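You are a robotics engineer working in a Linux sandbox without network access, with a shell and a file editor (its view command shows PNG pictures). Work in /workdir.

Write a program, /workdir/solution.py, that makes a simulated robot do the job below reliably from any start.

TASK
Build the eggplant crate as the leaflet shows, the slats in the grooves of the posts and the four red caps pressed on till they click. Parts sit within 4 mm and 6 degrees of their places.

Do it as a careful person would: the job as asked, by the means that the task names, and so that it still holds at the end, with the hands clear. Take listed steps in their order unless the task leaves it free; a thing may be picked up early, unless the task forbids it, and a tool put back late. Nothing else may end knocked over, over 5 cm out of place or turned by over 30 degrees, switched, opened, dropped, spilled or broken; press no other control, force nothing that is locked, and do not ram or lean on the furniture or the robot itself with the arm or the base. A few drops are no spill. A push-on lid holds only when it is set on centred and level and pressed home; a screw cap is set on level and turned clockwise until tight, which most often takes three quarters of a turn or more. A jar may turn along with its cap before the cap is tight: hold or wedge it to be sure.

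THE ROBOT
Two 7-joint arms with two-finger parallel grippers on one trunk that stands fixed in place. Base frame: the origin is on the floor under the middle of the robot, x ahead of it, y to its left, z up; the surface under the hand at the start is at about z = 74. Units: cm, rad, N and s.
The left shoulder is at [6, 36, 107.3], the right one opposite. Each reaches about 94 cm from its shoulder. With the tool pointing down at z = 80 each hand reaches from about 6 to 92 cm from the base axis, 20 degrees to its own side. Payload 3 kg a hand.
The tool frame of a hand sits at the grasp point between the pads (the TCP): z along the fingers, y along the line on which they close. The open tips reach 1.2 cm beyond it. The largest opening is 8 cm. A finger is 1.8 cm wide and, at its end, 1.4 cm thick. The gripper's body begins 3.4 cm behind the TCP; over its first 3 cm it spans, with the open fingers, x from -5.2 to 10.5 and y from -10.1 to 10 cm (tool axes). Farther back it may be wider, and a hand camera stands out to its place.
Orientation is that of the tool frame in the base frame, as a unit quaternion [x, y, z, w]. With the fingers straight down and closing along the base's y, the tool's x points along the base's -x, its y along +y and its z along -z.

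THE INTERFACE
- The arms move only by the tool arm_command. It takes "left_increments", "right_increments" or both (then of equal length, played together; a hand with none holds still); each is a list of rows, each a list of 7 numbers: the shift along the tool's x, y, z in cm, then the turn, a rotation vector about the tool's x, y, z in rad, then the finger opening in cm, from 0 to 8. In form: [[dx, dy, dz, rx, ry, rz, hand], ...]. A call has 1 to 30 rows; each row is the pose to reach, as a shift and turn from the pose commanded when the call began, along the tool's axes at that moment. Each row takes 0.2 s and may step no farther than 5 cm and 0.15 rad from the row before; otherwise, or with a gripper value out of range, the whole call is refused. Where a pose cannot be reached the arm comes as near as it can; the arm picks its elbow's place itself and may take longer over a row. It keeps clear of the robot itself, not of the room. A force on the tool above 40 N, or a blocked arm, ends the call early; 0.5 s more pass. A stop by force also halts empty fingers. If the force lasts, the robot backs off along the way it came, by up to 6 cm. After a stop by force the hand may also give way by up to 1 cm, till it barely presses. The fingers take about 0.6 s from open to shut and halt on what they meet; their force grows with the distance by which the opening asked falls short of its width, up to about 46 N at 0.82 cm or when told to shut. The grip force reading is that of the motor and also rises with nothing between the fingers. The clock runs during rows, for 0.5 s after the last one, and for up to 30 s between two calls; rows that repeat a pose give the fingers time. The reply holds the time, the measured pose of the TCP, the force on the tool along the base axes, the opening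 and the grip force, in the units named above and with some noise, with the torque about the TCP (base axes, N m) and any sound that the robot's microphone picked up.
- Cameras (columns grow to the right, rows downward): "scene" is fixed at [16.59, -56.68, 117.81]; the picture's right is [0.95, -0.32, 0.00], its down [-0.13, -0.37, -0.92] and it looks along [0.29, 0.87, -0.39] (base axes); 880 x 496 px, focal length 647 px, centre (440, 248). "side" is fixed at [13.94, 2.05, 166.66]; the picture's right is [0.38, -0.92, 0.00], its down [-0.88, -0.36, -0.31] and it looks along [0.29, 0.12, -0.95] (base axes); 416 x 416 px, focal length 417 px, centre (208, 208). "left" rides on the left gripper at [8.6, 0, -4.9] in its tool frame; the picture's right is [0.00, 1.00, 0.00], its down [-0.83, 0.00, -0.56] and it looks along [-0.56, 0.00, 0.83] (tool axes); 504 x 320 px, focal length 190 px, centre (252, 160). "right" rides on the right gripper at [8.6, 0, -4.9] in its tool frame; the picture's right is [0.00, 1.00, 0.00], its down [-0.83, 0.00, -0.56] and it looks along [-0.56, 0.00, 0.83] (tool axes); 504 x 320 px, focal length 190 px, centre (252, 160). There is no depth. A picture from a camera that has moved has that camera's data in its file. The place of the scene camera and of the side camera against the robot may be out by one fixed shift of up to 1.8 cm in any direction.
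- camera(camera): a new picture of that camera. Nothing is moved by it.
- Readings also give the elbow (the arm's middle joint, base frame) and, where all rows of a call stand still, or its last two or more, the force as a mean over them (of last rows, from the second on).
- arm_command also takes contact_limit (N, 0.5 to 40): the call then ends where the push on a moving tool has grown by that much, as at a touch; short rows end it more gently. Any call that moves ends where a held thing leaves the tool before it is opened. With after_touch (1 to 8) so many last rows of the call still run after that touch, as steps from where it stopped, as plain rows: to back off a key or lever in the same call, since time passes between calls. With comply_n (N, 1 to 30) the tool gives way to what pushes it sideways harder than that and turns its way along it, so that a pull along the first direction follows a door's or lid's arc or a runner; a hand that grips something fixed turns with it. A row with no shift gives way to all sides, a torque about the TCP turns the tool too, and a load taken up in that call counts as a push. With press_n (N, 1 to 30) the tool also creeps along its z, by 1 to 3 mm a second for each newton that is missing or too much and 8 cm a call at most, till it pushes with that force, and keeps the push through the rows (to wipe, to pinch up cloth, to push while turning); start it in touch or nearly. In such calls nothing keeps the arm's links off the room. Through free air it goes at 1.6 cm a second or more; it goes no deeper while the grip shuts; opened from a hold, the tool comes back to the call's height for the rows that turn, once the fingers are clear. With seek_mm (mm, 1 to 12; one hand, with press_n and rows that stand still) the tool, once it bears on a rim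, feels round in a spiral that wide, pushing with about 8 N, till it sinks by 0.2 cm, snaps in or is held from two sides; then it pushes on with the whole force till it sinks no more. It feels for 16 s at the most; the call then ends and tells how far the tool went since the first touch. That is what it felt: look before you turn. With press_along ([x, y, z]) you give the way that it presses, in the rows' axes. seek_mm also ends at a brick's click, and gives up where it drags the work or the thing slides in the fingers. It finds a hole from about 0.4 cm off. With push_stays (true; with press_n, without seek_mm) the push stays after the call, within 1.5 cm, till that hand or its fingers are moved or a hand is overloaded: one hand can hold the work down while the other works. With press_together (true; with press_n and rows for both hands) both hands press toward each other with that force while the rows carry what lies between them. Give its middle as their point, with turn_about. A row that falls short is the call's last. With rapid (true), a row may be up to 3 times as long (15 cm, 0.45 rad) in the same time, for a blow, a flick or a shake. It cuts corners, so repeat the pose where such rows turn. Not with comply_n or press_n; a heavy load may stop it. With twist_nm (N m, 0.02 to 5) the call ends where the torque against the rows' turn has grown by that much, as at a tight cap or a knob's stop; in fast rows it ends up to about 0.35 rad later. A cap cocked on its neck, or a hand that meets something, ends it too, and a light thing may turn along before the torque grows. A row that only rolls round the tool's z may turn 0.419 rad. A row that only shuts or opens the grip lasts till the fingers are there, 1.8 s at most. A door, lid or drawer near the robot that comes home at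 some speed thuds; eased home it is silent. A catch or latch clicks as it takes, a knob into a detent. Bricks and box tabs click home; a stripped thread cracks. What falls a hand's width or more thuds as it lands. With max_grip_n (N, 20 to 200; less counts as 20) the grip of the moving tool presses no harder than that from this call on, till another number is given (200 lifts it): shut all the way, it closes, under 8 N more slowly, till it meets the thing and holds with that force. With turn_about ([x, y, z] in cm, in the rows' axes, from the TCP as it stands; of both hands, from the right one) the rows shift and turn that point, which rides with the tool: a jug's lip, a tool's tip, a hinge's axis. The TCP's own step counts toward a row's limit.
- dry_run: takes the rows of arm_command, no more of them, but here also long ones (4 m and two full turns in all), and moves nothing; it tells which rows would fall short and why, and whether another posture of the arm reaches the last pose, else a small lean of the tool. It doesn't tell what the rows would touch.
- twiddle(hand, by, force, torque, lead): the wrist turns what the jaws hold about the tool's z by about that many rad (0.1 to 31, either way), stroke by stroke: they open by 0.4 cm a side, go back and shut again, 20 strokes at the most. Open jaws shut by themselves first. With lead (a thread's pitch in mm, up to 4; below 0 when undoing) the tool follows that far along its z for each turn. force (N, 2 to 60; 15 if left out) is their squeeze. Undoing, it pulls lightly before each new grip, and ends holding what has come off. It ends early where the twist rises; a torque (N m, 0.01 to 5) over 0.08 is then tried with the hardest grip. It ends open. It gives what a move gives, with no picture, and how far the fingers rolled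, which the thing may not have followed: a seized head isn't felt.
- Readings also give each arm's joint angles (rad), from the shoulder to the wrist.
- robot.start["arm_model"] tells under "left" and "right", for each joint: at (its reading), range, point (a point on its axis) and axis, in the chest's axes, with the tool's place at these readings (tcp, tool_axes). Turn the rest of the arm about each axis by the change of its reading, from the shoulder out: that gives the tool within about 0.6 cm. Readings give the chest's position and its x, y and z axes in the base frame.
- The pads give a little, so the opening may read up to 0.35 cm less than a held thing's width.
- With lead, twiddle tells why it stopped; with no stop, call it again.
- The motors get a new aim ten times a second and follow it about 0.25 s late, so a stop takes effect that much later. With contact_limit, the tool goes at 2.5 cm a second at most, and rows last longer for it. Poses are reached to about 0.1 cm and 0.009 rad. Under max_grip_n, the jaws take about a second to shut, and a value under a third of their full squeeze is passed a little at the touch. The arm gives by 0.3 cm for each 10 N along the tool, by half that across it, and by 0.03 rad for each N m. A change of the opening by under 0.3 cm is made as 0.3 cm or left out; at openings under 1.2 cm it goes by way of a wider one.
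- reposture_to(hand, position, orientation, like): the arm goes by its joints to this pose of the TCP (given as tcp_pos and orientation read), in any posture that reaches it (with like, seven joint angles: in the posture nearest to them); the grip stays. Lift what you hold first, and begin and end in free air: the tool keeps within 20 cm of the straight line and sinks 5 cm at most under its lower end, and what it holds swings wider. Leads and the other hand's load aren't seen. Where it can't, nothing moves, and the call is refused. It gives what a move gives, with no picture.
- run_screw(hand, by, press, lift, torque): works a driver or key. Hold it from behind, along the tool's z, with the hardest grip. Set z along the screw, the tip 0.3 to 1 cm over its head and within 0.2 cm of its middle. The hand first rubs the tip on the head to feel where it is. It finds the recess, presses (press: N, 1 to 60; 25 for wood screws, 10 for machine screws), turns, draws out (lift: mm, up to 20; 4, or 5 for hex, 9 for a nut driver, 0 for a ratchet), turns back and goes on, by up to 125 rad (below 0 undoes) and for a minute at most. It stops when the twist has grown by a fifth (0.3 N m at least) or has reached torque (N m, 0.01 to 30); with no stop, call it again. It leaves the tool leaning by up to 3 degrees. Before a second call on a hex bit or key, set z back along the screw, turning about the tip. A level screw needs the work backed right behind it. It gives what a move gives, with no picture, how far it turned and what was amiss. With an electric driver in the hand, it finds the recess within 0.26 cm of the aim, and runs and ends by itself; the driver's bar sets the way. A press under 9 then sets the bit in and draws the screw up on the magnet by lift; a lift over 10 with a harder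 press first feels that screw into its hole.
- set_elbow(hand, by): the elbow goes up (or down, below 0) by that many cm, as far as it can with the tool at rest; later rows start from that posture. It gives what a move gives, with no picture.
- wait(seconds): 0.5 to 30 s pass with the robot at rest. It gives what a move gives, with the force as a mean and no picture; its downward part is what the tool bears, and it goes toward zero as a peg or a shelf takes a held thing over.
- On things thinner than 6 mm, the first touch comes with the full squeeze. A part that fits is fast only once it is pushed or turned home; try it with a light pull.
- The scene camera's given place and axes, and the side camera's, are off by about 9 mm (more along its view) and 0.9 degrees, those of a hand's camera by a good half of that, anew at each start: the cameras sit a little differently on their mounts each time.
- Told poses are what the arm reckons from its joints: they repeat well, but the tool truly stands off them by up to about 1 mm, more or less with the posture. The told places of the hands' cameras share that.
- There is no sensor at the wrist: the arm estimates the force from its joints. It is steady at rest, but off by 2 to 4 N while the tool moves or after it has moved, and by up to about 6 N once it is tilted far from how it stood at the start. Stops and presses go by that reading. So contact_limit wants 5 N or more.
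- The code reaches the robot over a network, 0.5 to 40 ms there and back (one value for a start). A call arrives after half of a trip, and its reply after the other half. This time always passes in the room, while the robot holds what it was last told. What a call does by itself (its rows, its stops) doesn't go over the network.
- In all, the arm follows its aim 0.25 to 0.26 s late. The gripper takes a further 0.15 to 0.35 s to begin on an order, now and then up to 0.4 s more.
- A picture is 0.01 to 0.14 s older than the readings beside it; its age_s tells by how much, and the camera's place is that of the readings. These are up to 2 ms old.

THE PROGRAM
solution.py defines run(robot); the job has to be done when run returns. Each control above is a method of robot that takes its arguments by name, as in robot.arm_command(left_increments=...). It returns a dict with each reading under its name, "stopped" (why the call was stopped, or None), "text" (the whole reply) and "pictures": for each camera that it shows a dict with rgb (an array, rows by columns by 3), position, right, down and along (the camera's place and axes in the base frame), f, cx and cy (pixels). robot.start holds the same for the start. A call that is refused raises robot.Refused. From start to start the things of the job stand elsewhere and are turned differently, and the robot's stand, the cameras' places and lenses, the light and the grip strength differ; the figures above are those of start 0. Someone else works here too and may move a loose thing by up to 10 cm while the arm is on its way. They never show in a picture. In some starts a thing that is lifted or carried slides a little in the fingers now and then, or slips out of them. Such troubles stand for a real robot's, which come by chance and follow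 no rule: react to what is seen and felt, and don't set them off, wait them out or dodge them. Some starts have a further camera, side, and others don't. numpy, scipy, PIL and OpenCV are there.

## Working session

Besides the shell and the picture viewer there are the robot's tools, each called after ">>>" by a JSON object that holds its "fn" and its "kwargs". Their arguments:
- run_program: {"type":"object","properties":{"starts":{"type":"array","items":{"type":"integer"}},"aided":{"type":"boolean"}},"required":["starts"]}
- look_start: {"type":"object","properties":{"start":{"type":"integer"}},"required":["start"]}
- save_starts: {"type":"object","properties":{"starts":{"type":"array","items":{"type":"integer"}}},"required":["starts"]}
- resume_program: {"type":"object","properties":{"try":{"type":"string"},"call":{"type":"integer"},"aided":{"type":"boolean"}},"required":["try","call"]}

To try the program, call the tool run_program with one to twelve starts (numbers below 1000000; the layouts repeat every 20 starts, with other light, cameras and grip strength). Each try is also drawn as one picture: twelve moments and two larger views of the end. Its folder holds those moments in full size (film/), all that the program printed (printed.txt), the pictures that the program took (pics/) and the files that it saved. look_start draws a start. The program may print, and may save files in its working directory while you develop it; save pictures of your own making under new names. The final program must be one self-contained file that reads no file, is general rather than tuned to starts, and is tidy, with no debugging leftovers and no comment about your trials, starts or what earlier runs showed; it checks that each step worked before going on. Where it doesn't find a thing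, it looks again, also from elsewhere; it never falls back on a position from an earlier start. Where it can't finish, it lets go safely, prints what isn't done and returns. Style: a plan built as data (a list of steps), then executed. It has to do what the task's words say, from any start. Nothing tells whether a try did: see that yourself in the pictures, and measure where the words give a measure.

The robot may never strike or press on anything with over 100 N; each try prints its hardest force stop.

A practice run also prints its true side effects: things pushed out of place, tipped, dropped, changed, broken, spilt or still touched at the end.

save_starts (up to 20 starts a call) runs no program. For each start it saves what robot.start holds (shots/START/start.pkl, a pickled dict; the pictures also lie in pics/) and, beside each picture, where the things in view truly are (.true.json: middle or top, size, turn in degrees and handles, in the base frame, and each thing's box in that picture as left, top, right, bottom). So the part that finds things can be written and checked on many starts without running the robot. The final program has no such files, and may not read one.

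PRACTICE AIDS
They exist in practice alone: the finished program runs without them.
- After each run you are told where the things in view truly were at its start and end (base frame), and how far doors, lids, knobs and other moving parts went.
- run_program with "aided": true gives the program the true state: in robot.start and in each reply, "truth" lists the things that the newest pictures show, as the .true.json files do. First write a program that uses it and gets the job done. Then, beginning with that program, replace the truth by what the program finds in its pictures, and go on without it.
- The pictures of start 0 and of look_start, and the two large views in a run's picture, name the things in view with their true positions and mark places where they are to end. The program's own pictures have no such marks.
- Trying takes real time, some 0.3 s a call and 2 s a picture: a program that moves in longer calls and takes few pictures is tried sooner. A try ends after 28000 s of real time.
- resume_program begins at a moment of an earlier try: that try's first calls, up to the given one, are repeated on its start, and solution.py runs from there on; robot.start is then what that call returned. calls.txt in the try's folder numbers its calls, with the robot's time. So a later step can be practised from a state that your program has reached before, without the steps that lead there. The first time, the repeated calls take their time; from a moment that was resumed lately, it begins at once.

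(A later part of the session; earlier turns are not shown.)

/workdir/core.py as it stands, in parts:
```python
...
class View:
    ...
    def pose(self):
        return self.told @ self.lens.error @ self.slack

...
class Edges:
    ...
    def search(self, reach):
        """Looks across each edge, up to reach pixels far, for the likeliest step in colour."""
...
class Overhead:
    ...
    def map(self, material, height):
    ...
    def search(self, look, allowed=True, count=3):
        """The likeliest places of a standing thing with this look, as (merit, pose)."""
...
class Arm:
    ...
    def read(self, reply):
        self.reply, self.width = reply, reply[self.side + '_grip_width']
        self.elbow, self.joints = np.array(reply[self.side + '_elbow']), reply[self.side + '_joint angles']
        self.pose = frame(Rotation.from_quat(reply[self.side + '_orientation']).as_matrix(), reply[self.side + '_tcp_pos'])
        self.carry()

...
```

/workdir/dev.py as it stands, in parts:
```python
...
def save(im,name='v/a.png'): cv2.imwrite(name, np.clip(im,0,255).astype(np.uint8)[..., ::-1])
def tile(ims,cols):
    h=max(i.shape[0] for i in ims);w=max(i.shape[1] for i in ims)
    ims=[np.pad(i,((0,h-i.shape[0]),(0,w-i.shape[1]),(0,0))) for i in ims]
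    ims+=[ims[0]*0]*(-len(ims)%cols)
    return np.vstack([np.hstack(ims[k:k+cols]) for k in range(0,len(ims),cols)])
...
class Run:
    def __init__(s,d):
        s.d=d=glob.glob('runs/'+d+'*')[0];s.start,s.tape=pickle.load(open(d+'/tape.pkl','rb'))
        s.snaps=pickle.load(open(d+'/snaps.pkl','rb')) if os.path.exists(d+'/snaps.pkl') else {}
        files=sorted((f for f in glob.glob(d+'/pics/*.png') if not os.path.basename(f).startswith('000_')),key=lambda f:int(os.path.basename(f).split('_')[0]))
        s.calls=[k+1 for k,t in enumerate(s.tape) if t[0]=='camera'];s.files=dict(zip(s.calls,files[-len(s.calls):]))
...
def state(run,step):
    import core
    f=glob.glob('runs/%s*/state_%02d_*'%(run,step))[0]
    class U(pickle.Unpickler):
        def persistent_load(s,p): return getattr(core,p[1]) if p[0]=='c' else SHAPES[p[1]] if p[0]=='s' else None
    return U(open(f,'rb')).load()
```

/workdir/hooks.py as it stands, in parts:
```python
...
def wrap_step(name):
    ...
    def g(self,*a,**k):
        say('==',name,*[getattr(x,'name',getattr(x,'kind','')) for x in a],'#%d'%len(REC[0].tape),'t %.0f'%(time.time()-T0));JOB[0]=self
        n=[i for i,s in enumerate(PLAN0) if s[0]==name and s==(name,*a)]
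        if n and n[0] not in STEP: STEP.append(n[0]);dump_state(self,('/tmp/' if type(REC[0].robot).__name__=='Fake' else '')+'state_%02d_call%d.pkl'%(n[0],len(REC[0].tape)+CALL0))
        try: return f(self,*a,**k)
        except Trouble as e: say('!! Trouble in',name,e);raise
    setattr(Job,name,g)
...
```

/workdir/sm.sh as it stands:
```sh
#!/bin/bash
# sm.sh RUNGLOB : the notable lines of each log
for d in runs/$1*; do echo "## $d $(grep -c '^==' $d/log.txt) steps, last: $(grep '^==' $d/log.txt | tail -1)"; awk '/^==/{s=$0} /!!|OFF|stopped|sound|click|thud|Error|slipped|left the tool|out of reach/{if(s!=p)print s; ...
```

```bash
cd /workdir; for n in 10 11 12 13 2 3 4; do ./sm.sh "014_start$n/" 12 200; done | grep -v "raise \|run_path"
```

```text
## runs/014_start10/calls.txt  steps, last: 
## runs/014_start10/film  steps, last: 
## runs/014_start10/film.png  steps, last: 
## runs/014_start10/log.txt  steps, last: 
## runs/014_start10/pics  steps, last: 
## runs/014_start10/printed.txt  steps, last: 
## runs/014_start10/snaps.pkl  steps, last: 
## runs/014_start10/solution.py  steps, last: 
## runs/014_start10/state_00_call0.pkl  steps, last: 
## runs/014_start10/state_01_call28.pkl  steps, last: 
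## runs/014_start10/state_02_call44.pkl  steps, last: 
## runs/014_start10/state_03_call61.pkl  steps, last: 
## runs/014_start10/state_04_call77.pkl  steps, last: 
## runs/014_start10/state_05_call93.pkl  steps, last: 
## runs/014_start10/state_06_call110.pkl  steps, last: 
## runs/014_start10/state_07_call127.pkl  steps, last: 
## runs/014_start10/state_08_call145.pkl  steps, last: 
## runs/014_start10/state_09_call162.pkl  steps, last: 
## runs/014_start10/state_10_call178.pkl  steps, last: 
## runs/014_start10/state_11_call202.pkl  steps, last: 
## runs/014_start10/state_12_call227.pkl  steps, last: 
## runs/014_start10/state_13_call245.pkl  steps, last: 
## runs/014_start10/state_14_call264.pkl  steps, last: 
## runs/014_start10/state_15_call273.pkl  steps, last: 
## runs/014_start10/state_16_call303.pkl  steps, last: 
## runs/014_start10/state_17_call320.pkl  steps, last: 
## runs/014_start10/state_18_call337.pkl  steps, last: 
## runs/014_start10/tape.pkl  steps, last: 
## runs/014_start11/calls.txt  steps, last: 
## runs/014_start11/film  steps, last: 
## runs/014_start11/film.png  steps, last: 
## runs/014_start11/log.txt  steps, last: 
## runs/014_start11/pics  steps, last: 
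## runs/014_start11/printed.txt  steps, last: 
## runs/014_start11/snaps.pkl  steps, last: 
## runs/014_start11/solution.py  steps, last: 
## runs/014_start11/state_00_call0.pkl  steps, last: 
## runs/014_start11/state_01_call30.pkl  steps, last: 
## runs/014_start11/tape.pkl  steps, last: 
## runs/014_start12/calls.txt  steps, last: 
## runs/014_start12/film  steps, last: 
## runs/014_start12/film.png  steps, last: 
## runs/014_start12/log.txt  steps, last: 
## runs/014_start12/pics  steps, last: 
## runs/014_start12/printed.txt  steps, last: 
## runs/014_start12/snaps.pkl  steps, last: 
## runs/014_start12/solution.py  steps, last: 
## runs/014_start12/state_00_call0.pkl  steps, last: 
## runs/014_start12/state_01_call30.pkl  steps, last: 
## runs/014_start12/state_02_call45.pkl  steps, last: 
## runs/014_start12/state_03_call61.pkl  steps, last: 
## runs/014_start12/state_04_call78.pkl  steps, last: 
## runs/014_start12/state_05_call95.pkl  steps, last: 
## runs/014_start12/state_06_call112.pkl  steps, last: 
## runs/014_start12/state_07_call129.pkl  steps, last: 
## runs/014_start12/state_08_call147.pkl  steps, last: 
## runs/014_start12/state_09_call166.pkl  steps, last: 
## runs/014_start12/state_10_call182.pkl  steps, last: 
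## runs/014_start12/state_11_call198.pkl  steps, last: 
## runs/014_start12/tape.pkl  steps, last: 
## runs/014_start13/calls.txt  steps, last: 
## runs/014_start13/film  steps, last: 
## runs/014_start13/film.png  steps, last: 
## runs/014_start13/log.txt  steps, last: 
## runs/014_start13/pics  steps, last: 
## runs/014_start13/printed.txt  steps, last: 
## runs/014_start13/snaps.pkl  steps, last: 
## runs/014_start13/solution.py  steps, last: 
## runs/014_start13/state_00_call0.pkl  steps, last: 
## runs/014_start13/state_01_call29.pkl  steps, last: 
## runs/014_start13/state_02_call44.pkl  steps, last: 
## runs/014_start13/state_03_call60.pkl  steps, last: 
## runs/014_start13/state_04_call77.pkl  steps, last: 
## runs/014_start13/state_05_call95.pkl  steps, last: 
## runs/014_start13/state_06_call113.pkl  steps, last: 
## runs/014_start13/state_07_call130.pkl  steps, last: 
## runs/014_start13/state_08_call147.pkl  steps, last: 
## runs/014_start13/state_09_call165.pkl  steps, last: 
## runs/014_start13/state_10_call182.pkl  steps, last: 
## runs/014_start13/state_11_call198.pkl  steps, last: 
## runs/014_start13/state_12_call222.pkl  steps, last: 
## runs/014_start13/state_13_call239.pkl  steps, last: 
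## runs/014_start13/state_14_call257.pkl  steps, last: 
## runs/014_start13/state_15_call257.pkl  steps, last: 
## runs/014_start13/state_16_call274.pkl  steps, last: 
## runs/014_start13/state_17_call291.pkl  steps, last: 
## runs/014_start13/state_18_call308.pkl  steps, last: 
## runs/014_start13/tape.pkl  steps, last: 
## runs/014_start2/calls.txt  steps, last: 
## runs/014_start2/film  steps, last: 
## runs/014_start2/film.png  steps, last: 
## runs/014_start2/log.txt  steps, last: 
## runs/014_start2/pics  steps, last: 
## runs/014_start2/printed.txt  steps, last: 
## runs/014_start2/snaps.pkl  steps, last: 
## runs/014_start2/solution.py  steps, last: 
## runs/014_start2/state_00_call0.pkl  steps, last: 
## runs/014_start2/state_01_call28.pkl  steps, last: 
## runs/014_start2/state_02_call43.pkl  steps, last: 
## runs/014_start2/state_03_call59.pkl  steps, last: 
## runs/014_start2/state_04_call76.pkl  steps, last: 
## runs/014_start2/state_05_call94.pkl  steps, last: 
## runs/014_start2/state_06_call112.pkl  steps, last: 
## runs/014_start2/state_07_call129.pkl  steps, last: 
## runs/014_start2/state_08_call153.pkl  steps, last: 
## runs/014_start2/state_09_call169.pkl  steps, last: 
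## runs/014_start2/state_10_call185.pkl  steps, last: 
## runs/014_start2/state_11_call210.pkl  steps, last: 
## runs/014_start2/state_12_call226.pkl  steps, last: 
## runs/014_start2/state_13_call250.pkl  steps, last: 
## runs/014_start2/state_14_call267.pkl  steps, last: 
## runs/014_start2/state_15_call276.pkl  steps, last: 
## runs/014_start2/state_16_call293.pkl  steps, last: 
## runs/014_start2/state_17_call310.pkl  steps, last: 
## runs/014_start2/state_18_call327.pkl  steps, last: 
## runs/014_start2/state_19_call344.pkl  steps, last: 
## runs/014_start2/tape.pkl  steps, last: 
## runs/014_start3/calls.txt  steps, last: 
## runs/014_start3/film  steps, last: 
## runs/014_start3/film.png  steps, last: 
## runs/014_start3/log.txt  steps, last: 
## runs/014_start3/pics  steps, last: 
## runs/014_start3/printed.txt  steps, last: 
## runs/014_start3/snaps.pkl  steps, last: 
## runs/014_start3/solution.py  steps, last: 
## runs/014_start3/state_00_call0.pkl  steps, last: 
## runs/014_start3/state_01_call30.pkl  steps, last: 
## runs/014_start3/state_02_call45.pkl  steps, last: 
## runs/014_start3/state_03_call61.pkl  steps, last: 
## runs/014_start3/state_04_call78.pkl  steps, last: 
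## runs/014_start3/state_05_call96.pkl  steps, last: 
## runs/014_start3/state_06_call115.pkl  steps, last: 
## runs/014_start3/state_07_call134.pkl  steps, last: 
## runs/014_start3/state_08_call151.pkl  steps, last: 
## runs/014_start3/state_09_call168.pkl  steps, last: 
## runs/014_start3/state_10_call185.pkl  steps, last: 
## runs/014_start3/state_11_call210.pkl  steps, last: 
## runs/014_start3/state_12_call234.pkl  steps, last: 
## runs/014_start3/state_13_call250.pkl  steps, last: 
## runs/014_start3/state_14_call267.pkl  steps, last: 
## runs/014_start3/state_15_call276.pkl  steps, last: 
## runs/014_start3/state_16_call293.pkl  steps, last: 
## runs/014_start3/state_17_call310.pkl  steps, last: 
## runs/014_start3/state_18_call327.pkl  steps, last: 
## runs/014_start3/state_19_call344.pkl  steps, last: 
## runs/014_start3/tape.pkl  steps, last: 
## runs/014_start4/calls.txt  steps, last: 
## runs/014_start4/film  steps, last: 
## runs/014_start4/film.png  steps, last: 
## runs/014_start4/log.txt  steps, last: 
## runs/014_start4/pics  steps, last: 
## runs/014_start4/printed.txt  steps, last: 
## runs/014_start4/snaps.pkl  steps, last: 
## runs/014_start4/solution.py  steps, last: 
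## runs/014_start4/state_00_call0.pkl  steps, last: 
## runs/014_start4/state_01_call29.pkl  steps, last: 
## runs/014_start4/state_02_call44.pkl  steps, last: 
## runs/014_start4/state_03_call60.pkl  steps, last: 
## runs/014_start4/state_04_call76.pkl  steps, last: 
## runs/014_start4/state_05_call92.pkl  steps, last: 
## runs/014_start4/state_06_call109.pkl  steps, last: 
## runs/014_start4/state_07_call126.pkl  steps, last: 
## runs/014_start4/state_08_call152.pkl  steps, last: 
## runs/014_start4/state_09_call169.pkl  steps, last: 
## runs/014_start4/state_10_call185.pkl  steps, last: 
## runs/014_start4/state_11_call201.pkl  steps, last: 
## runs/014_start4/state_12_call217.pkl  steps, last: 
## runs/014_start4/state_13_call233.pkl  steps, last: 
## runs/014_start4/state_14_call250.pkl  steps, last: 
## runs/014_start4/state_15_call250.pkl  steps, last: 
## runs/014_start4/state_16_call268.pkl  steps, last: 
## runs/014_start4/state_17_call285.pkl  steps, last: 
## runs/014_start4/state_18_call301.pkl  steps, last: 
## runs/014_start4/state_19_call323.pkl  steps, last: 
## runs/014_start4/tape.pkl  steps, last: grep: runs/014_start10/calls.txt/log.txt: Not a directory
grep: runs/014_start10/calls.txt/log.txt: Not a directory
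awk: fatal: cannot open file `runs/014_start10/calls.txt/log.txt' for reading: Not a directory
grep: runs/014_start10/film/log.txt: No such file or directory
grep: runs/014_start10/film/log.txt: No such file or directory
awk: fatal: cannot open file `runs/014_start10/film/log.txt' for reading: No such file or directory
grep: runs/014_start10/film.png/log.txt: Not a directory
grep: runs/014_start10/film.png/log.txt: Not a directory
awk: fatal: cannot open file `runs/014_start10/film.png/log.txt' for reading: Not a directory
grep: runs/014_start10/log.txt/log.txt: Not a directory
grep: runs/014_start10/log.txt/log.txt: Not a directory
awk: fatal: cannot open file `runs/014_start10/log.txt/log.txt' for reading: Not a directory
grep: runs/014_start10/pics/log.txt: No such file or directory
grep: runs/014_start10/pics/log.txt: No such file or directory
awk: fatal: cannot open file `runs/014_start10/pics/log.txt' for reading: No such file or directory
grep: runs/014_start10/printed.txt/log.txt: Not a directory
grep: runs/014_start10/printed.txt/log.txt: Not a directory
awk: fatal: cannot open file `runs/014_start10/printed.txt/log.txt' for reading: Not a directory
grep: runs/014_start10/snaps.pkl/log.txt: Not a directory
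grep: runs/014_start10/snaps.pkl/log.txt: Not a directory
awk: fatal: cannot open file `runs/014_start10/snaps.pkl/log.txt' for reading: Not a directory
grep: runs/014_start10/solution.py/log.txt: Not a directory
grep: runs/014_start10/solution.py/log.txt: Not a directory
awk: fatal: cannot open file `runs/014_start10/solution.py/log.txt' for reading: Not a directory
grep: runs/014_start10/state_00_call0.pkl/log.txt: Not a directory
grep: runs/014_start10/state_00_call0.pkl/log.txt: Not a directory
awk: fatal: cannot open file `runs/014_start10/state_00_call0.pkl/log.txt' for reading: Not a directory
grep: runs/014_start10/state_01_call28.pkl/log.txt: Not a directory
grep: runs/014_start10/state_01_call28.pkl/log.txt: Not a directory
awk: fatal: cannot open file `runs/014_start10/state_01_call28.pkl/log.txt' for reading: Not a directory
grep: runs/014_start10/state_02_call44.pkl/log.txt: Not a directory
grep: runs/014_start10/state_02_call44.pkl/log.txt: Not a directory
awk: fatal: cannot open file `runs/014_start10/state_02_call44.pkl/log.txt' for reading: Not a directory
grep: runs/014_start10/state_03_call61.pkl/log.txt: Not a directory
grep: runs/014_start10/state_03_call61.pkl/log.txt: Not a directory
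awk: fatal: cannot open file `runs/014_start10/state_03_call61.pkl/log.txt' for reading: Not a directory
grep: runs/014_start10/state_04_call77.pkl/log.txt: Not a directory
grep: runs/014_start10/state_04_call77.pkl/log.txt: Not a directory
awk: fatal: cannot open file `runs/014_start10/state_04_call77.pkl/log.txt' for reading: Not a directory
grep: runs/014_start10/state_05_call93.pkl/log.txt: Not a directory
grep: runs/014_start10/state_05_call93.pkl/log.txt: Not a directory
awk: fatal: cannot open file `runs/014_start10/state_05_call93.pkl/log.txt' for reading: Not a directory
grep: runs/014_start10/state_06_call110.pkl/log.txt: Not a directory
grep: runs/014_start10/state_06_call110.pkl/log.txt: Not a directory
awk: fatal: cannot open file `runs/014_start10/state_06_call110.pkl/log.txt' for reading: Not a directory
grep: runs/014_start10/state_07_call127.pkl/log.txt: Not a directory
grep: runs/014_start10/state_07_call127.pkl/log.txt: Not a directory
awk: fatal: cannot open file `runs/014_start10/state_07_call127.pkl/log.txt' for reading: Not a directory
grep: runs/014_start10/state_08_call145.pkl/log.txt: Not a directory
grep: runs/014_start10/state_08_call145.pkl/log.txt: Not a directory
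awk: fatal: cannot open file `runs/014_start10/state_08_call145.pkl/log.txt' for reading: Not a directory
grep: runs/014_start10/state_09_call162.pkl/log.txt: Not a directory
grep: runs/014_start10/state_09_call162.pkl/log.txt: Not a directory
awk: fatal: cannot open file `runs/014_start10/state_09_call162.pkl/log.txt' for reading: Not a directory
grep: runs/014_start10/state_10_call178.pkl/log.txt: Not a directory
grep: runs/014_start10/state_10_call178.pkl/log.txt: Not a directory
awk: fatal: cannot open file `runs/014_start10/state_10_call178.pkl/log.txt' for reading: Not a directory
grep: runs/014_start10/state_11_call202.pkl/log.txt: Not a directory
grep: runs/014_start10/state_11_call202.pkl/log.txt: Not a directory
awk: fatal: cannot open file `runs/014_start10/state_11_call202.pkl/log.txt' for reading: Not a directory
grep: runs/014_start10/state_12_call227.pkl/log.txt: Not a directory
grep: runs/014_start10/state_12_call227.pkl/log.txt: Not a directory
awk: fatal: cannot open file `runs/014_start10/state_12_call227.pkl/log.txt' for reading: Not a directory
grep: runs/014_start10/state_13_call245.pkl/log.txt: Not a directory
grep: runs/014_start10/state_13_call245.pkl/log.txt: Not a directory
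awk: fatal: cannot open file `runs/014_start10/state_13_call245.pkl/log.txt' for reading: Not a directory
grep: runs/014_start10/state_14_call264.pkl/log.txt: Not a directory
grep: runs/014_start10/state_14_call264.pkl/log.txt: Not a directory
awk: fatal: cannot open file `runs/014_start10/state_14_call264.pkl/log.txt' for reading: Not a directory
grep: runs/014_start10/state_15_call273.pkl/log.txt: Not a directory
grep: runs/014_start10/state_15_call273.pkl/log.txt: Not a directory
awk: fatal: cannot open file `runs/014_start10/state_15_call273.pkl/log.txt' for reading: Not a directory
grep: runs/014_start10/state_16_call303.pkl/log.txt: Not a directory
grep: runs/014_start10/state_16_call303.pkl/log.txt: Not a directory
awk: fatal: cannot open file `runs/014_start10/state_16_call303.pkl/log.txt' for reading: Not a directory
grep: runs/014_start10/state_17_call320.pkl/log.txt: Not a directory
grep: runs/014_start10/state_17_call320.pkl/log.txt: Not a directory
awk: fatal: cannot open file `runs/014_start10/state_17_call320.pkl/log.txt' for reading: Not a directory
grep: runs/014_start10/state_18_call337.pkl/log.txt: Not a directory
grep: runs/014_start10/state_18_call337.pkl/log.txt: Not a directory
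awk: fatal: cannot open file `runs/014_start10/state_18_call337.pkl/log.txt' for reading: Not a directory
grep: runs/014_start10/tape.pkl/log.txt: Not a directory
grep: runs/014_start10/tape.pkl/log.txt: Not a directory
awk: fatal: cannot open file `runs/014_start10/tape.pkl/log.txt' for reading: Not a directory
grep: runs/014_start11/calls.txt/log.txt: Not a directory
grep: runs/014_start11/calls.txt/log.txt: Not a directory
awk: fatal: cannot open file `runs/014_start11/calls.txt/log.txt' for reading: Not a directory
grep: runs/014_start11/film/log.txt: No such file or directory
grep: runs/014_start11/film/log.txt: No such file or directory
awk: fatal: cannot open file `runs/014_start11/film/log.txt' for reading: No such file or directory
grep: runs/014_start11/film.png/log.txt: Not a directory
grep: runs/014_start11/film.png/log.txt: Not a directory
awk: fatal: cannot open file `runs/014_start11/film.png/log.txt' for reading: Not a directory
grep: runs/014_start11/log.txt/log.txt: Not a directory
grep: runs/014_start11/log.txt/log.txt: Not a directory
awk: fatal: cannot open file `runs/014_start11/log.txt/log.txt' for reading: Not a directory
grep: runs/014_start11/pics/log.txt: No such file or directory
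grep: runs/014_start11/pics/log.txt: No such file or directory
awk: fatal: cannot open file `runs/014_start11/pics/log.txt' for reading: No such file or directory
grep: runs/014_start11/printed.txt/log.txt: Not a directory
grep: runs/014_start11/printed.txt/log.txt: Not a directory
awk: fatal: cannot open file `runs/014_start11/printed.txt/log.txt' for reading: Not a directory
grep: runs/014_start11/snaps.pkl/log.txt: Not a directory
grep: runs/014_start11/snaps.pkl/log.txt: Not a directory
awk: fatal: cannot open file `runs/014_start11/snaps.pkl/log.txt' for reading: Not a directory
grep: runs/014_start11/solution.py/log.txt: Not a directory
grep: runs/014_start11/solution.py/log.txt: Not a directory
awk: fatal: cannot open file `runs/014_start11/solution.py/log.txt' for reading: Not a directory
grep: runs/014_start11/state_00_call0.pkl/log.txt: Not a directory
grep: runs/014_start11/state_00_call0.pkl/log.txt: Not a directory
awk: fatal: cannot open file `runs/014_start11/state_00_call0.pkl/log.txt' for reading: Not a directory
grep: runs/014_start11/state_01_call30.pkl/log.txt: Not a directory
grep: runs/014_start11/state_01_call30.pkl/log.txt: Not a directory
awk: fatal: cannot open file `runs/014_start11/state_01_call30.pkl/log.txt' for reading: Not a directory
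grep: runs/014_start11/tape.pkl/log.txt: Not a directory
grep: runs/014_start11/tape.pkl/log.txt: Not a directory
awk: fatal: cannot open file `runs/014_start11/tape.pkl/log.txt' for reading: Not a directory
grep: runs/014_start12/calls.txt/log.txt: Not a directory
grep: runs/014_start12/calls.txt/log.txt: Not a directory
awk: fatal: cannot open file `runs/014_start12/calls.txt/log.txt' for reading: Not a directory
grep: runs/014_start12/film/log.txt: No such file or directory
grep: runs/014_start12/film/log.txt: No such file or directory
awk: fatal: cannot open file `runs/014_start12/film/log.txt' for reading: No such file or directory
grep: runs/014_start12/film.png/log.txt: Not a directory
grep: runs/014_start12/film.png/log.txt: Not a directory
awk: fatal: cannot open file `runs/014_start12/film.png/log.txt' for reading: Not a directory
grep: runs/014_start12/log.txt/log.txt: Not a directory
grep: runs/014_start12/log.txt/log.txt: Not a directory
awk: fatal: cannot open file `runs/014_start12/log.txt/log.txt' for reading: Not a directory
grep: runs/014_start12/pics/log.txt: No such file or directory
grep: runs/014_start12/pics/log.txt: No such file or directory
awk: fatal: cannot open file `runs/014_start12/pics/log.txt' for reading: No such file or directory
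grep: runs/014_start12/printed.txt/log.txt: Not a directory
grep: runs/014_start12/printed.txt/log.txt: Not a directory
awk: fatal: cannot open file `runs/014_start12/printed.txt/log.txt' for reading: Not a directory
grep: runs/014_start12/snaps.pkl/log.txt: Not a directory
grep: runs/014_start12/snaps.pkl/log.txt: Not a directory
awk: fatal: cannot open file `runs/014_start12/snaps.pkl/log.txt' for reading: Not a directory
grep: runs/014_start12/solution.py/log.txt: Not a directory
grep: runs/014_start12/solution.py/log.txt: Not a directory
< truncated lines 141-390 >
grep: runs/014_start3/state_05_call96.pkl/log.txt: Not a directory
grep: runs/014_start3/state_05_call96.pkl/log.txt: Not a directory
awk: fatal: cannot open file `runs/014_start3/state_05_call96.pkl/log.txt' for reading: Not a directory
grep: runs/014_start3/state_06_call115.pkl/log.txt: Not a directory
grep: runs/014_start3/state_06_call115.pkl/log.txt: Not a directory
awk: fatal: cannot open file `runs/014_start3/state_06_call115.pkl/log.txt' for reading: Not a directory
grep: runs/014_start3/state_07_call134.pkl/log.txt: Not a directory
grep: runs/014_start3/state_07_call134.pkl/log.txt: Not a directory
awk: fatal: cannot open file `runs/014_start3/state_07_call134.pkl/log.txt' for reading: Not a directory
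grep: runs/014_start3/state_08_call151.pkl/log.txt: Not a directory
grep: runs/014_start3/state_08_call151.pkl/log.txt: Not a directory
awk: fatal: cannot open file `runs/014_start3/state_08_call151.pkl/log.txt' for reading: Not a directory
grep: runs/014_start3/state_09_call168.pkl/log.txt: Not a directory
grep: runs/014_start3/state_09_call168.pkl/log.txt: Not a directory
awk: fatal: cannot open file `runs/014_start3/state_09_call168.pkl/log.txt' for reading: Not a directory
grep: runs/014_start3/state_10_call185.pkl/log.txt: Not a directory
grep: runs/014_start3/state_10_call185.pkl/log.txt: Not a directory
awk: fatal: cannot open file `runs/014_start3/state_10_call185.pkl/log.txt' for reading: Not a directory
grep: runs/014_start3/state_11_call210.pkl/log.txt: Not a directory
grep: runs/014_start3/state_11_call210.pkl/log.txt: Not a directory
awk: fatal: cannot open file `runs/014_start3/state_11_call210.pkl/log.txt' for reading: Not a directory
grep: runs/014_start3/state_12_call234.pkl/log.txt: Not a directory
grep: runs/014_start3/state_12_call234.pkl/log.txt: Not a directory
awk: fatal: cannot open file `runs/014_start3/state_12_call234.pkl/log.txt' for reading: Not a directory
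grep: runs/014_start3/state_13_call250.pkl/log.txt: Not a directory
grep: runs/014_start3/state_13_call250.pkl/log.txt: Not a directory
awk: fatal: cannot open file `runs/014_start3/state_13_call250.pkl/log.txt' for reading: Not a directory
grep: runs/014_start3/state_14_call267.pkl/log.txt: Not a directory
grep: runs/014_start3/state_14_call267.pkl/log.txt: Not a directory
awk: fatal: cannot open file `runs/014_start3/state_14_call267.pkl/log.txt' for reading: Not a directory
grep: runs/014_start3/state_15_call276.pkl/log.txt: Not a directory
grep: runs/014_start3/state_15_call276.pkl/log.txt: Not a directory
awk: fatal: cannot open file `runs/014_start3/state_15_call276.pkl/log.txt' for reading: Not a directory
grep: runs/014_start3/state_16_call293.pkl/log.txt: Not a directory
grep: runs/014_start3/state_16_call293.pkl/log.txt: Not a directory
awk: fatal: cannot open file `runs/014_start3/state_16_call293.pkl/log.txt' for reading: Not a directory
grep: runs/014_start3/state_17_call310.pkl/log.txt: Not a directory
grep: runs/014_start3/state_17_call310.pkl/log.txt: Not a directory
awk: fatal: cannot open file `runs/014_start3/state_17_call310.pkl/log.txt' for reading: Not a directory
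grep: runs/014_start3/state_18_call327.pkl/log.txt: Not a directory
grep: runs/014_start3/state_18_call327.pkl/log.txt: Not a directory
awk: fatal: cannot open file `runs/014_start3/state_18_call327.pkl/log.txt' for reading: Not a directory
grep: runs/014_start3/state_19_call344.pkl/log.txt: Not a directory
grep: runs/014_start3/state_19_call344.pkl/log.txt: Not a directory
awk: fatal: cannot open file `runs/014_start3/state_19_call344.pkl/log.txt' for reading: Not a directory
grep: runs/014_start3/tape.pkl/log.txt: Not a directory
grep: runs/014_start3/tape.pkl/log.txt: Not a directory
awk: fatal: cannot open file `runs/014_start3/tape.pkl/log.txt' for reading: Not a directory
grep: runs/014_start4/calls.txt/log.txt: Not a directory
grep: runs/014_start4/calls.txt/log.txt: Not a directory
awk: fatal: cannot open file `runs/014_start4/calls.txt/log.txt' for reading: Not a directory
grep: runs/014_start4/film/log.txt: No such file or directory
grep: runs/014_start4/film/log.txt: No such file or directory
awk: fatal: cannot open file `runs/014_start4/film/log.txt' for reading: No such file or directory
grep: runs/014_start4/film.png/log.txt: Not a directory
grep: runs/014_start4/film.png/log.txt: Not a directory
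awk: fatal: cannot open file `runs/014_start4/film.png/log.txt' for reading: Not a directory
grep: runs/014_start4/log.txt/log.txt: Not a directory
grep: runs/014_start4/log.txt/log.txt: Not a directory
awk: fatal: cannot open file `runs/014_start4/log.txt/log.txt' for reading: Not a directory
grep: runs/014_start4/pics/log.txt: No such file or directory
grep: runs/014_start4/pics/log.txt: No such file or directory
awk: fatal: cannot open file `runs/014_start4/pics/log.txt' for reading: No such file or directory
grep: runs/014_start4/printed.txt/log.txt: Not a directory
grep: runs/014_start4/printed.txt/log.txt: Not a directory
awk: fatal: cannot open file `runs/014_start4/printed.txt/log.txt' for reading: Not a directory
grep: runs/014_start4/snaps.pkl/log.txt: Not a directory
grep: runs/014_start4/snaps.pkl/log.txt: Not a directory
awk: fatal: cannot open file `runs/014_start4/snaps.pkl/log.txt' for reading: Not a directory
grep: runs/014_start4/solution.py/log.txt: Not a directory
grep: runs/014_start4/solution.py/log.txt: Not a directory
awk: fatal: cannot open file `runs/014_start4/solution.py/log.txt' for reading: Not a directory
grep: runs/014_start4/state_00_call0.pkl/log.txt: Not a directory
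grep: runs/014_start4/state_00_call0.pkl/log.txt: Not a directory
awk: fatal: cannot open file `runs/014_start4/state_00_call0.pkl/log.txt' for reading: Not a directory
grep: runs/014_start4/state_01_call29.pkl/log.txt: Not a directory
grep: runs/014_start4/state_01_call29.pkl/log.txt: Not a directory
awk: fatal: cannot open file `runs/014_start4/state_01_call29.pkl/log.txt' for reading: Not a directory
grep: runs/014_start4/state_02_call44.pkl/log.txt: Not a directory
grep: runs/014_start4/state_02_call44.pkl/log.txt: Not a directory
awk: fatal: cannot open file `runs/014_start4/state_02_call44.pkl/log.txt' for reading: Not a directory
grep: runs/014_start4/state_03_call60.pkl/log.txt: Not a directory
grep: runs/014_start4/state_03_call60.pkl/log.txt: Not a directory
awk: fatal: cannot open file `runs/014_start4/state_03_call60.pkl/log.txt' for reading: Not a directory
grep: runs/014_start4/state_04_call76.pkl/log.txt: Not a directory
grep: runs/014_start4/state_04_call76.pkl/log.txt: Not a directory
awk: fatal: cannot open file `runs/014_start4/state_04_call76.pkl/log.txt' for reading: Not a directory
grep: runs/014_start4/state_05_call92.pkl/log.txt: Not a directory
grep: runs/014_start4/state_05_call92.pkl/log.txt: Not a directory
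awk: fatal: cannot open file `runs/014_start4/state_05_call92.pkl/log.txt' for reading: Not a directory
grep: runs/014_start4/state_06_call109.pkl/log.txt: Not a directory
grep: runs/014_start4/state_06_call109.pkl/log.txt: Not a directory
awk: fatal: cannot open file `runs/014_start4/state_06_call109.pkl/log.txt' for reading: Not a directory
grep: runs/014_start4/state_07_call126.pkl/log.txt: Not a directory
grep: runs/014_start4/state_07_call126.pkl/log.txt: Not a directory
awk: fatal: cannot open file `runs/014_start4/state_07_call126.pkl/log.txt' for reading: Not a directory
grep: runs/014_start4/state_08_call152.pkl/log.txt: Not a directory
grep: runs/014_start4/state_08_call152.pkl/log.txt: Not a directory
awk: fatal: cannot open file `runs/014_start4/state_08_call152.pkl/log.txt' for reading: Not a directory
grep: runs/014_start4/state_09_call169.pkl/log.txt: Not a directory
grep: runs/014_start4/state_09_call169.pkl/log.txt: Not a directory
awk: fatal: cannot open file `runs/014_start4/state_09_call169.pkl/log.txt' for reading: Not a directory
grep: runs/014_start4/state_10_call185.pkl/log.txt: Not a directory
grep: runs/014_start4/state_10_call185.pkl/log.txt: Not a directory
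awk: fatal: cannot open file `runs/014_start4/state_10_call185.pkl/log.txt' for reading: Not a directory
grep: runs/014_start4/state_11_call201.pkl/log.txt: Not a directory
grep: runs/014_start4/state_11_call201.pkl/log.txt: Not a directory
awk: fatal: cannot open file `runs/014_start4/state_11_call201.pkl/log.txt' for reading: Not a directory
grep: runs/014_start4/state_12_call217.pkl/log.txt: Not a directory
grep: runs/014_start4/state_12_call217.pkl/log.txt: Not a directory
awk: fatal: cannot open file `runs/014_start4/state_12_call217.pkl/log.txt' for reading: Not a directory
grep: runs/014_start4/state_13_call233.pkl/log.txt: Not a directory
grep: runs/014_start4/state_13_call233.pkl/log.txt: Not a directory
awk: fatal: cannot open file `runs/014_start4/state_13_call233.pkl/log.txt' for reading: Not a directory
grep: runs/014_start4/state_14_call250.pkl/log.txt: Not a directory
grep: runs/014_start4/state_14_call250.pkl/log.txt: Not a directory
awk: fatal: cannot open file `runs/014_start4/state_14_call250.pkl/log.txt' for reading: Not a directory
grep: runs/014_start4/state_15_call250.pkl/log.txt: Not a directory
grep: runs/014_start4/state_15_call250.pkl/log.txt: Not a directory
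awk: fatal: cannot open file `runs/014_start4/state_15_call250.pkl/log.txt' for reading: Not a directory
grep: runs/014_start4/state_16_call268.pkl/log.txt: Not a directory
grep: runs/014_start4/state_16_call268.pkl/log.txt: Not a directory
awk: fatal: cannot open file `runs/014_start4/state_16_call268.pkl/log.txt' for reading: Not a directory
grep: runs/014_start4/state_17_call285.pkl/log.txt: Not a directory
grep: runs/014_start4/state_17_call285.pkl/log.txt: Not a directory
awk: fatal: cannot open file `runs/014_start4/state_17_call285.pkl/log.txt' for reading: Not a directory
grep: runs/014_start4/state_18_call301.pkl/log.txt: Not a directory
grep: runs/014_start4/state_18_call301.pkl/log.txt: Not a directory
awk: fatal: cannot open file `runs/014_start4/state_18_call301.pkl/log.txt' for reading: Not a directory
grep: runs/014_start4/state_19_call323.pkl/log.txt: Not a directory
grep: runs/014_start4/state_19_call323.pkl/log.txt: Not a directory
awk: fatal: cannot open file `runs/014_start4/state_19_call323.pkl/log.txt' for reading: Not a directory
grep: runs/014_start4/tape.pkl/log.txt: Not a directory
grep: runs/014_start4/tape.pkl/log.txt: Not a directory
awk: fatal: cannot open file `runs/014_start4/tape.pkl/log.txt' for reading: Not a directory
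```

```bash
cd /workdir; rm sm.sh; cat > sm.py <<'E'
"""sm.py RUN [starts,..|all] [n lines] [width]: notable log lines"""
import sys,glob,re
run=sys.argv[1];st=sys.argv[2] if len(sys.argv)>2 else 'all';n=int(sys.argv[3]) if len(sys.argv)>3 else 10;w=int(sys.argv[4]) if len(sys.argv)>4 else 170
ds=sorted(glob.glob('runs/%s_*'%run),key=lambda d:int(re.findall(r'\d+',d)[-1]))
def short(l):
    l=re.sub(r' err \[[^]]*\]','',l.strip()).replace(', ',',')
    l=re.sub(r'; the commanded pose.*','',l);l=re.sub(r"\{'contact_limit': (\d+)\} stopped in row \d+ \(\w+ hand\): the force on the tool changed.*",r'CL\1',l)
    return l.replace('stopped in row','row').replace("'",'').replace('Trouble in ','')[:w]
for d in ds:
    if st!='all' and re.findall(r'start(\d+)',d)[0] not in st.split(','): continue
    L=open(d+'/log.txt').read().split('Traceback')[0].splitlines();s=p=None;out=[]
    for l in L:
        if l.startswith('=='): s=l
        elif re.search(r'!!|OFF|stopped|thud|out of reach|NOTE',l) and not re.search(r"contact_limit': 7\} stopped",l):
            if s!=p: out.append(short(s));p=s
            out.append('  '+short(l))
    print('##',d,'last:',short(s));print('\n'.join(out[:n]))
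E
cat > lg.py <<'E'
"""lg.py RUN START from to [width] [pattern]: log lines between two call numbers"""
import sys,glob,re
d=glob.glob('runs/%s_start%s'%tuple(sys.argv[1:3]))+glob.glob('runs/%s_start%s_*'%tuple(sys.argv[1:3]));a,b=map(int,sys.argv[3:5]);w=int(sys.argv[5]) if len(sys.argv)>5 else 170
k=0;c=0
for l in open(d[0]+'/log.txt').read().split('Traceback')[0].splitlines():
    m=re.search(r'#(\d+)',l);k=int(m.group(1)) if m else k
    if a<=k<=b and c<70 and (len(sys.argv)<7 or re.search(sys.argv[6],l)):
        l=re.sub(r' err \[[^]]*\]','',l.strip()).replace(', ',',');l=re.sub(r'; the commanded pose.*','',l)
        l=re.sub(r"\{'contact_limit': (\d+)\} stopped in row \d+ \(\w+ hand\): the force on the tool changed.*",r'STOP\1',l);l=re.sub(r"\{'contact_limit': (\d+)\}",r'',l)
        print(l.replace("'",'')[:w]);c+=1
E
python sm.py 014 all 9 190 2>&1 | head -90
```

```text
## runs/014_start0 last: == fit_part (short slat,1,1) #229 t 555
== fit_part (short slat,1,1) #229 t 555
  #236 l [50.99,14.76,90.61,-179.55,-25.18,0.6] w 0.64 F [1.7,-0.4,-0.6] ey 43  the left forearm leant on something,up to 60 N | row 13 (left hand): the arm was blocked (forearm on something o
  !! fit_part the left hand stopped on its way: row 13 (left hand): the arm was blocked (forearm on something outside)
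## runs/014_start1 last: == take_stock #218 t 649
== fit_part (short slat,-1,1) #211 t 636
  !! fit_part the short slat slipped out of the fingers
== take_stock #218 t 649
  truth #222 OFF short slat [37.2,-10.7,77.2] d[-9.0,-2.2,0.2] tilt 8
  truth #226 OFF corner cap [29.5,19.9,75.2] d[0.3,0.0,0.4] tilt 11
  !! take_stock the short slat is lost
## runs/014_start2 last: == clear_hands #344 t 1052

## runs/014_start3 last: == clear_hands #344 t 812

## runs/014_start4 last: == clear_hands #323 t 944

## runs/014_start5 last: == take_stock #235 t 560
== fit_part (short slat,1,1) #227 t 542
  !! fit_part the short slat slipped out of the fingers
== take_stock #235 t 560
  truth #238 OFF short slat [54.2,23.4,77.2] d[1.3,-6.1,-0.8] tilt 95
  !! take_stock the short slat is lost
## runs/014_start6 last: == fit_part (short slat,1,0) #151 t 362
== fit_part (short slat,1,0) #151 t 362
  !! fit_part the short slat does not go in
## runs/014_start7 last: == take_stock #280 t 664
== fit_part (cap,-1,-1) #254 t 608
  !! fit_part the cap is not where it was
== fit_part (cap,-1,1) #278 t 660
  #280 l [39.22,19.03,90.77,4.02,19.1,0.44] w 5.64 F [-1.2,-0.7,-0.5] ey 42  the left forearm leant on something,up to 57 N | row 4 (left hand): the arm was blocked (forearm on something outsi
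  !! fit_part the left hand stopped on its way: row 4 (left hand): the arm was blocked (forearm on something outside)
== take_stock #280 t 664
  #281 l [39.25,19.0,91.84,4.12,19.1,0.35] w 5.64 F [-1.2,-1.4,-1.8] ey 43  the left forearm leant on something,up to 37 N | row 3 (left hand): the arm was blocked (forearm on something outsid
  #282 l [39.25,18.85,92.27,3.53,18.97,0.94] w 8.0 F [-0.4,-0.6,-1.7] ey 42  the left forearm leant on something,up to 40 N | row 2 (left hand): the arm was blocked (forearm on something outsi
  !! take_stock the left hand stopped on its way: row 2 (left hand): the arm was blocked (forearm on something outside)
## runs/014_start10 last: == fit_part (cap,1,1) #347 t 808
== fit_part (cap,-1,-1) #273 t 652
  !! fit_part the cap is not where it was
== fit_part (cap,1,1) #337 t 794
  !! fit_part the fingers missed the cap
== take_stock #342 t 800
  #344 l [43.95,18.07,110.05,-0.1,20.17,0.1] w 7.99 F [-0.45,-0.17,0.54] ey 37  heard: thud
  truth #345 OFF corner cap [32.5,13.2,75.2] d[5.5,-0.6,0.4] tilt 180
== fit_part (cap,1,1) #347 t 808
  !! fit_part the cap does not go in
## runs/014_start11 last: == take_stock #36 t 135
== fit_part (post,-1,-1) #30 t 126
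  !! fit_part the post slipped out of the fingers
== take_stock #36 t 135
  truth #39 OFF corner post [54.4,33.1,77.0] d[0.1,6.0,-3.1] tilt 92; OFF corner post [53.7,26.3,78.6] d[-0.6,-0.8,-1.5] tilt 68
  !! take_stock the post is lost
## runs/014_start12 last: == take_stock #214 t 513
== slide divider  #198 t 481
  !! fit_part the short slat slipped out of the fingers
== take_stock #214 t 513
  #217 l [44.11,16.41,109.33,-7.51,18.06,1.02] w 8.0 F [-0.4,0.1,1.1] ey 42  the left forearm leant on something,up to 63 N | row 7 (left hand): the arm was blocked (forearm on something outsi
  !! take_stock the left hand stopped on its way: row 7 (left hand): the arm was blocked (forearm on something outside)
## runs/014_start13 last: == fit_part (cap,1,1) #328 t 762
== fit_part (cap,1,1) #308 t 735
  !! fit_part the fingers missed the cap
== take_stock #314 t 744
  #316 l [44.03,17.94,110.08,0.04,20.04,0.24] w 8.0 F [-1.37,0.12,1.29] ey 35  heard: thud
  truth #317 OFF corner cap [58.8,61.8,74.8] d[2.5,4.0,0.0] tilt 0
== fit_part (cap,1,1) #319 t 752
  !! fit_part the fingers missed the cap
== fit_part (cap,1,1) #328 t 762
  !! fit_part the fingers missed the cap
```

```bash
cd /workdir; python lg.py 014 1 211 218 150; echo; python lg.py 014 5 227 235 150; echo; python lg.py 014 11 30 36 150; echo; python lg.py 014 12 206 214 150; python - <<'E'
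from dev import *
for n,k in (('1',218),('5',235),('11',36),('12',214)):
    r=Run('014_start'+n+'/'[:0]) if 0 else None
    st,tape=pickle.load(open('runs/014_start%s/tape.pkl'%n,'rb'))
    name,kw,rep=tape[k-1];rows=kw['left_increments']
    print(n,len(rows),rep['stopped'],rep['left_tcp_pos'],rep['left_grip_width'],rep['clock'],[t[2].get('clock') for t in tape[k-5:k-1]],[l for l in rep['text'].splitlines() if 'heard' in l])
E
```

```text
fit #211 floor 10 v2 (51.04 14.21 74.02|91.2 0.1 -0.1) d [0.00 0.01 -0.00|-0.0 0.0 0.0] sup 0.88 5223
best long slat (44.81 14.14 80.23|91.2 0.0 0.1) d [0.03 0.03 0.01|0.2 -0.1 -0.1] 0.91
best long slat (44.82 14.12 80.21|91.2 0.1 -0.1) d [0.01 0.00 -0.00|0.0 -0.0 -0.1] 0.90
== fit_part (short slat,-1,1) #211 t 636
choose 6.3 short slat (46.03 -11.87 74.80|-4.2 0.0 0.0) grip (-2.00 0.00 3.54|180.0 20.0 0.0) open 1.9 1.2s
#212 r [35.99,-43.98,106.01,50.12,-19.95,-0.04] w 8.0 F [-1.25,-1.71,0.21] ey -28
#213 l [44.04,-11.8,83.33,-184.18,20.06,0.08] w 1.9 F [0.16,-0.78,-1.21] ey 24
fit #214 short rack 4 v1 (46.24 -8.49 74.01|-4.2 -0.0 -0.1) d [-0.03 0.00 0.01|-0.0 -0.0 -0.0] sup 0.91 2003
best short slat (45.95 -11.84 74.81|-4.0 -0.0 0.2) d [-0.06 0.02 0.00|0.2 -0.0 0.2] 0.89
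#215 l [43.98,-11.66,78.34,-184.28,19.92,-0.52] w 1.9 F [-0.01,-0.79,0.76] ey 22 
#216 l [43.98,-11.66,78.34,-184.02,19.93,-0.36] w 0.7 F [0.15,-1.03,0.9] ey 22
#217 l [44.02,-11.63,80.88,-184.04,19.93,-0.48] w 0.7 F [-0.15,-0.77,-0.78] ey 23
!! Trouble in fit_part the short slat slipped out of the fingers
== take_stock #218 t 649

fit #227 floor 11 v2 (53.17 19.94 74.00|91.5 0.0 0.1) d [-0.00 0.00 0.00|-0.0 0.0 -0.0] sup 0.90 4049
best short slat (53.46 10.45 80.21|-178.4 -0.3 -0.6) d [-0.02 -0.04 0.01|-0.6 -0.3 0.1] 0.90
best short slat (53.45 10.42 80.20|-178.4 -0.1 0.0) d [-0.01 0.00 0.00|-0.0 -0.0 0.1] 0.88
== fit_part (short slat,1,1) #227 t 542
choose 5.0 short slat (54.48 -2.13 74.80|1.2 0.0 0.2) grip (-2.00 0.00 3.57|180.0 25.0 0.0) open 1.9 0.5s
#228 r [36.1,-44.01,105.98,50.21,-19.99,0.05] w 8.0 F [-0.47,-1.29,0.08] ey -38
#230 l [52.44,-2.16,83.36,-178.87,24.96,-0.22] w 1.9 F [-0.87,-0.94,-1.36] ey 24
fit #231 short rack 3 v1 (54.49 -2.13 73.99|1.2 0.0 -0.0) d [-0.02 0.02 -0.00|0.0 0.0 -0.0] sup 0.93 1609
best short slat (54.44 -2.13 74.79|1.2 0.1 0.2) d [-0.01 -0.01 0.00|-0.0 -0.0 -0.0] 0.90
#232 l [52.42,-2.15,78.38,-178.87,24.96,-0.22] w 1.9 F [-0.41,-0.71,-1.4] ey 22 
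#233 l [52.42,-2.15,78.39,-178.87,24.96,-0.22] w 0.7 F [-0.34,-0.66,-1.18] ey 22
#234 l [52.4,-2.1,80.87,-178.87,24.96,-0.22] w 0.7 F [0.32,-0.55,-0.41] ey 23
!! Trouble in fit_part the short slat slipped out of the fingers
== take_stock #235 t 560

#30 r [35.97,-44.07,105.98,50.06,-20.09,0.28] w 7.99 F [1.59,2.87,2.01] ey -28
== fit_part (post,-1,-1) #30 t 126
choose 0.4 post (54.41 21.68 75.95|1.8 -0.1 -0.1) grip (0.00 0.00 8.37|-90.0 5.0 0.0) open 4.0 0.4s
#31 l [54.39,21.59,89.3,-88.13,4.94,-0.0] w 4.0 F [0.36,-1.15,-0.75] ey 32
fit #32 post rack 5 v1 (54.53 18.98 74.01|1.7 -0.2 -0.0) d [0.01 -0.00 0.02|-0.0 -0.0 0.0] sup 0.95 1313
best post (54.42 21.65 75.97|1.6 -0.2 -0.3) d [0.00 -0.02 0.00|-0.2 -0.0 -0.2] 0.90
#33 l [54.48,21.68,84.33,-88.62,4.78,-0.02] w 4.0 F [-0.41,-1.02,-0.02] ey 32 
#34 l [54.48,21.69,84.33,-88.62,4.78,-0.02] w 2.41 F [-0.47,-0.96,0.08] ey 32
#35 l [54.48,21.71,86.85,-88.62,4.78,-0.02] w 2.29 F [-0.32,-0.29,-1.27] ey 32
!! Trouble in fit_part the post slipped out of the fingers
== take_stock #36 t 135

#206 l [48.29,-18.93,88.22,27.3,5.28,-0.37] w 1.9 F [0.11,0.73,0.3] ey 18
fit #207 short rack 4 v1 (49.18 -10.80 73.95|27.3 -0.0 -0.0) d [-0.00 0.03 -0.00|-0.0 -0.0 -0.0] sup 0.91 1437
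choose 4.0 short slat (49.17 -10.78 74.75|27.3 -0.1 0.1) grip (2.00 0.00 3.57|180.0 -25.0 0.0) open 2.1999999999999997 2.5s
#209 l [50.75,-9.64,83.25,-155.05,-24.66,5.04] w 2.2 F [-1.38,2.22,0.07] ey 34
fit #210 short rack 4 v1 (49.22 -10.79 73.92|27.4 -0.0 -0.0) d [0.04 -0.02 -0.03|-0.0 0.0 0.1] sup 0.68 2167
best short slat (49.16 -10.83 74.72|27.1 -0.1 0.4) d [-0.07 -0.03 0.00|0.2 -0.0 -0.2] 0.88
#211 l [50.84,-9.68,78.32,-155.23,-25.08,5.35] w 2.2 F [-0.75,0.65,1.81] ey 33 
#212 l [50.84,-9.68,78.33,-155.23,-25.08,5.35] w 0.7 F [-0.78,0.52,1.94] ey 33
#213 l [50.87,-9.7,80.79,-155.23,-25.08,5.35] w 0.7 F [-1.06,2.28,-0.07] ey 33
!! Trouble in fit_part the short slat slipped out of the fingers
== take_stock #214 t 513
1 20 stopped in row 4 (left hand): the held thing left the tool; the commanded pose is now the measured one [44.04, -11.59, 90.56] 0.0 504.3 [None, 499.2, 501.1, 503.1] []
5 20 stopped in row 20 (left hand): the held thing left the tool; the commanded pose is now the measured one [54.19, 19.87, 90.59] 0.0 512.5 [None, 503.7, 505.6, 507.6] []
11 22 stopped in row 3 (left hand): the held thing left the tool; the commanded pose is now the measured one [54.42, 21.71, 95.08] 0.0 87.0 [None, 82.0, 83.9, 85.8] []
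12 14 stopped in row 4 (left hand): the held thing left the tool; the commanded pose is now the measured one [50.76, -9.72, 90.55] 0.0 458.0 [None, 453.1, 455.1, 457.0] []
```

```bash
cd /workdir; python - <<'E'
from dev import *
ims=[]
for n,k in (('1',-3),('5',-4),('11',-3),('12',None)):
    r=Run('014_start'+n+'/') if 0 else None
    d='runs/014_start'+n
    f=sorted(glob.glob(d+'/pics/*left*.png'),key=lambda f:int(os.path.basename(f).split('_')[0]))
    if k: ims.append(cv2.resize(np.array(Image.open(f[k]).convert('RGB')),None,fx=1.25,fy=1.25))
    else:
        g=sorted(glob.glob(d+'/film/*'));print(g[-3:]);im=np.array(Image.open(g[-2]).convert('RGB'));ims.append(cv2.resize(im,(630,int(630*im.shape[0]/im.shape[1]))))
save(tile(ims,2))
E
sed -i "s#s.d=d=glob.glob('runs/'+d+'\*')\[0\]#s.d=d=(glob.glob('runs/'+d)+glob.glob('runs/'+d+'*'))[0]#; s#f=glob.glob('runs/%s\*/state_%02d_\*'%(run,step))\[0\]#f=glob.glob('runs/%s/state_%02d_*'%(run,step))[0]#" dev.py
```

```text
['runs/014_start12/film/09_325s.png', 'runs/014_start12/film/10_405s.png', 'runs/014_start12/film/11_467s.png']
```

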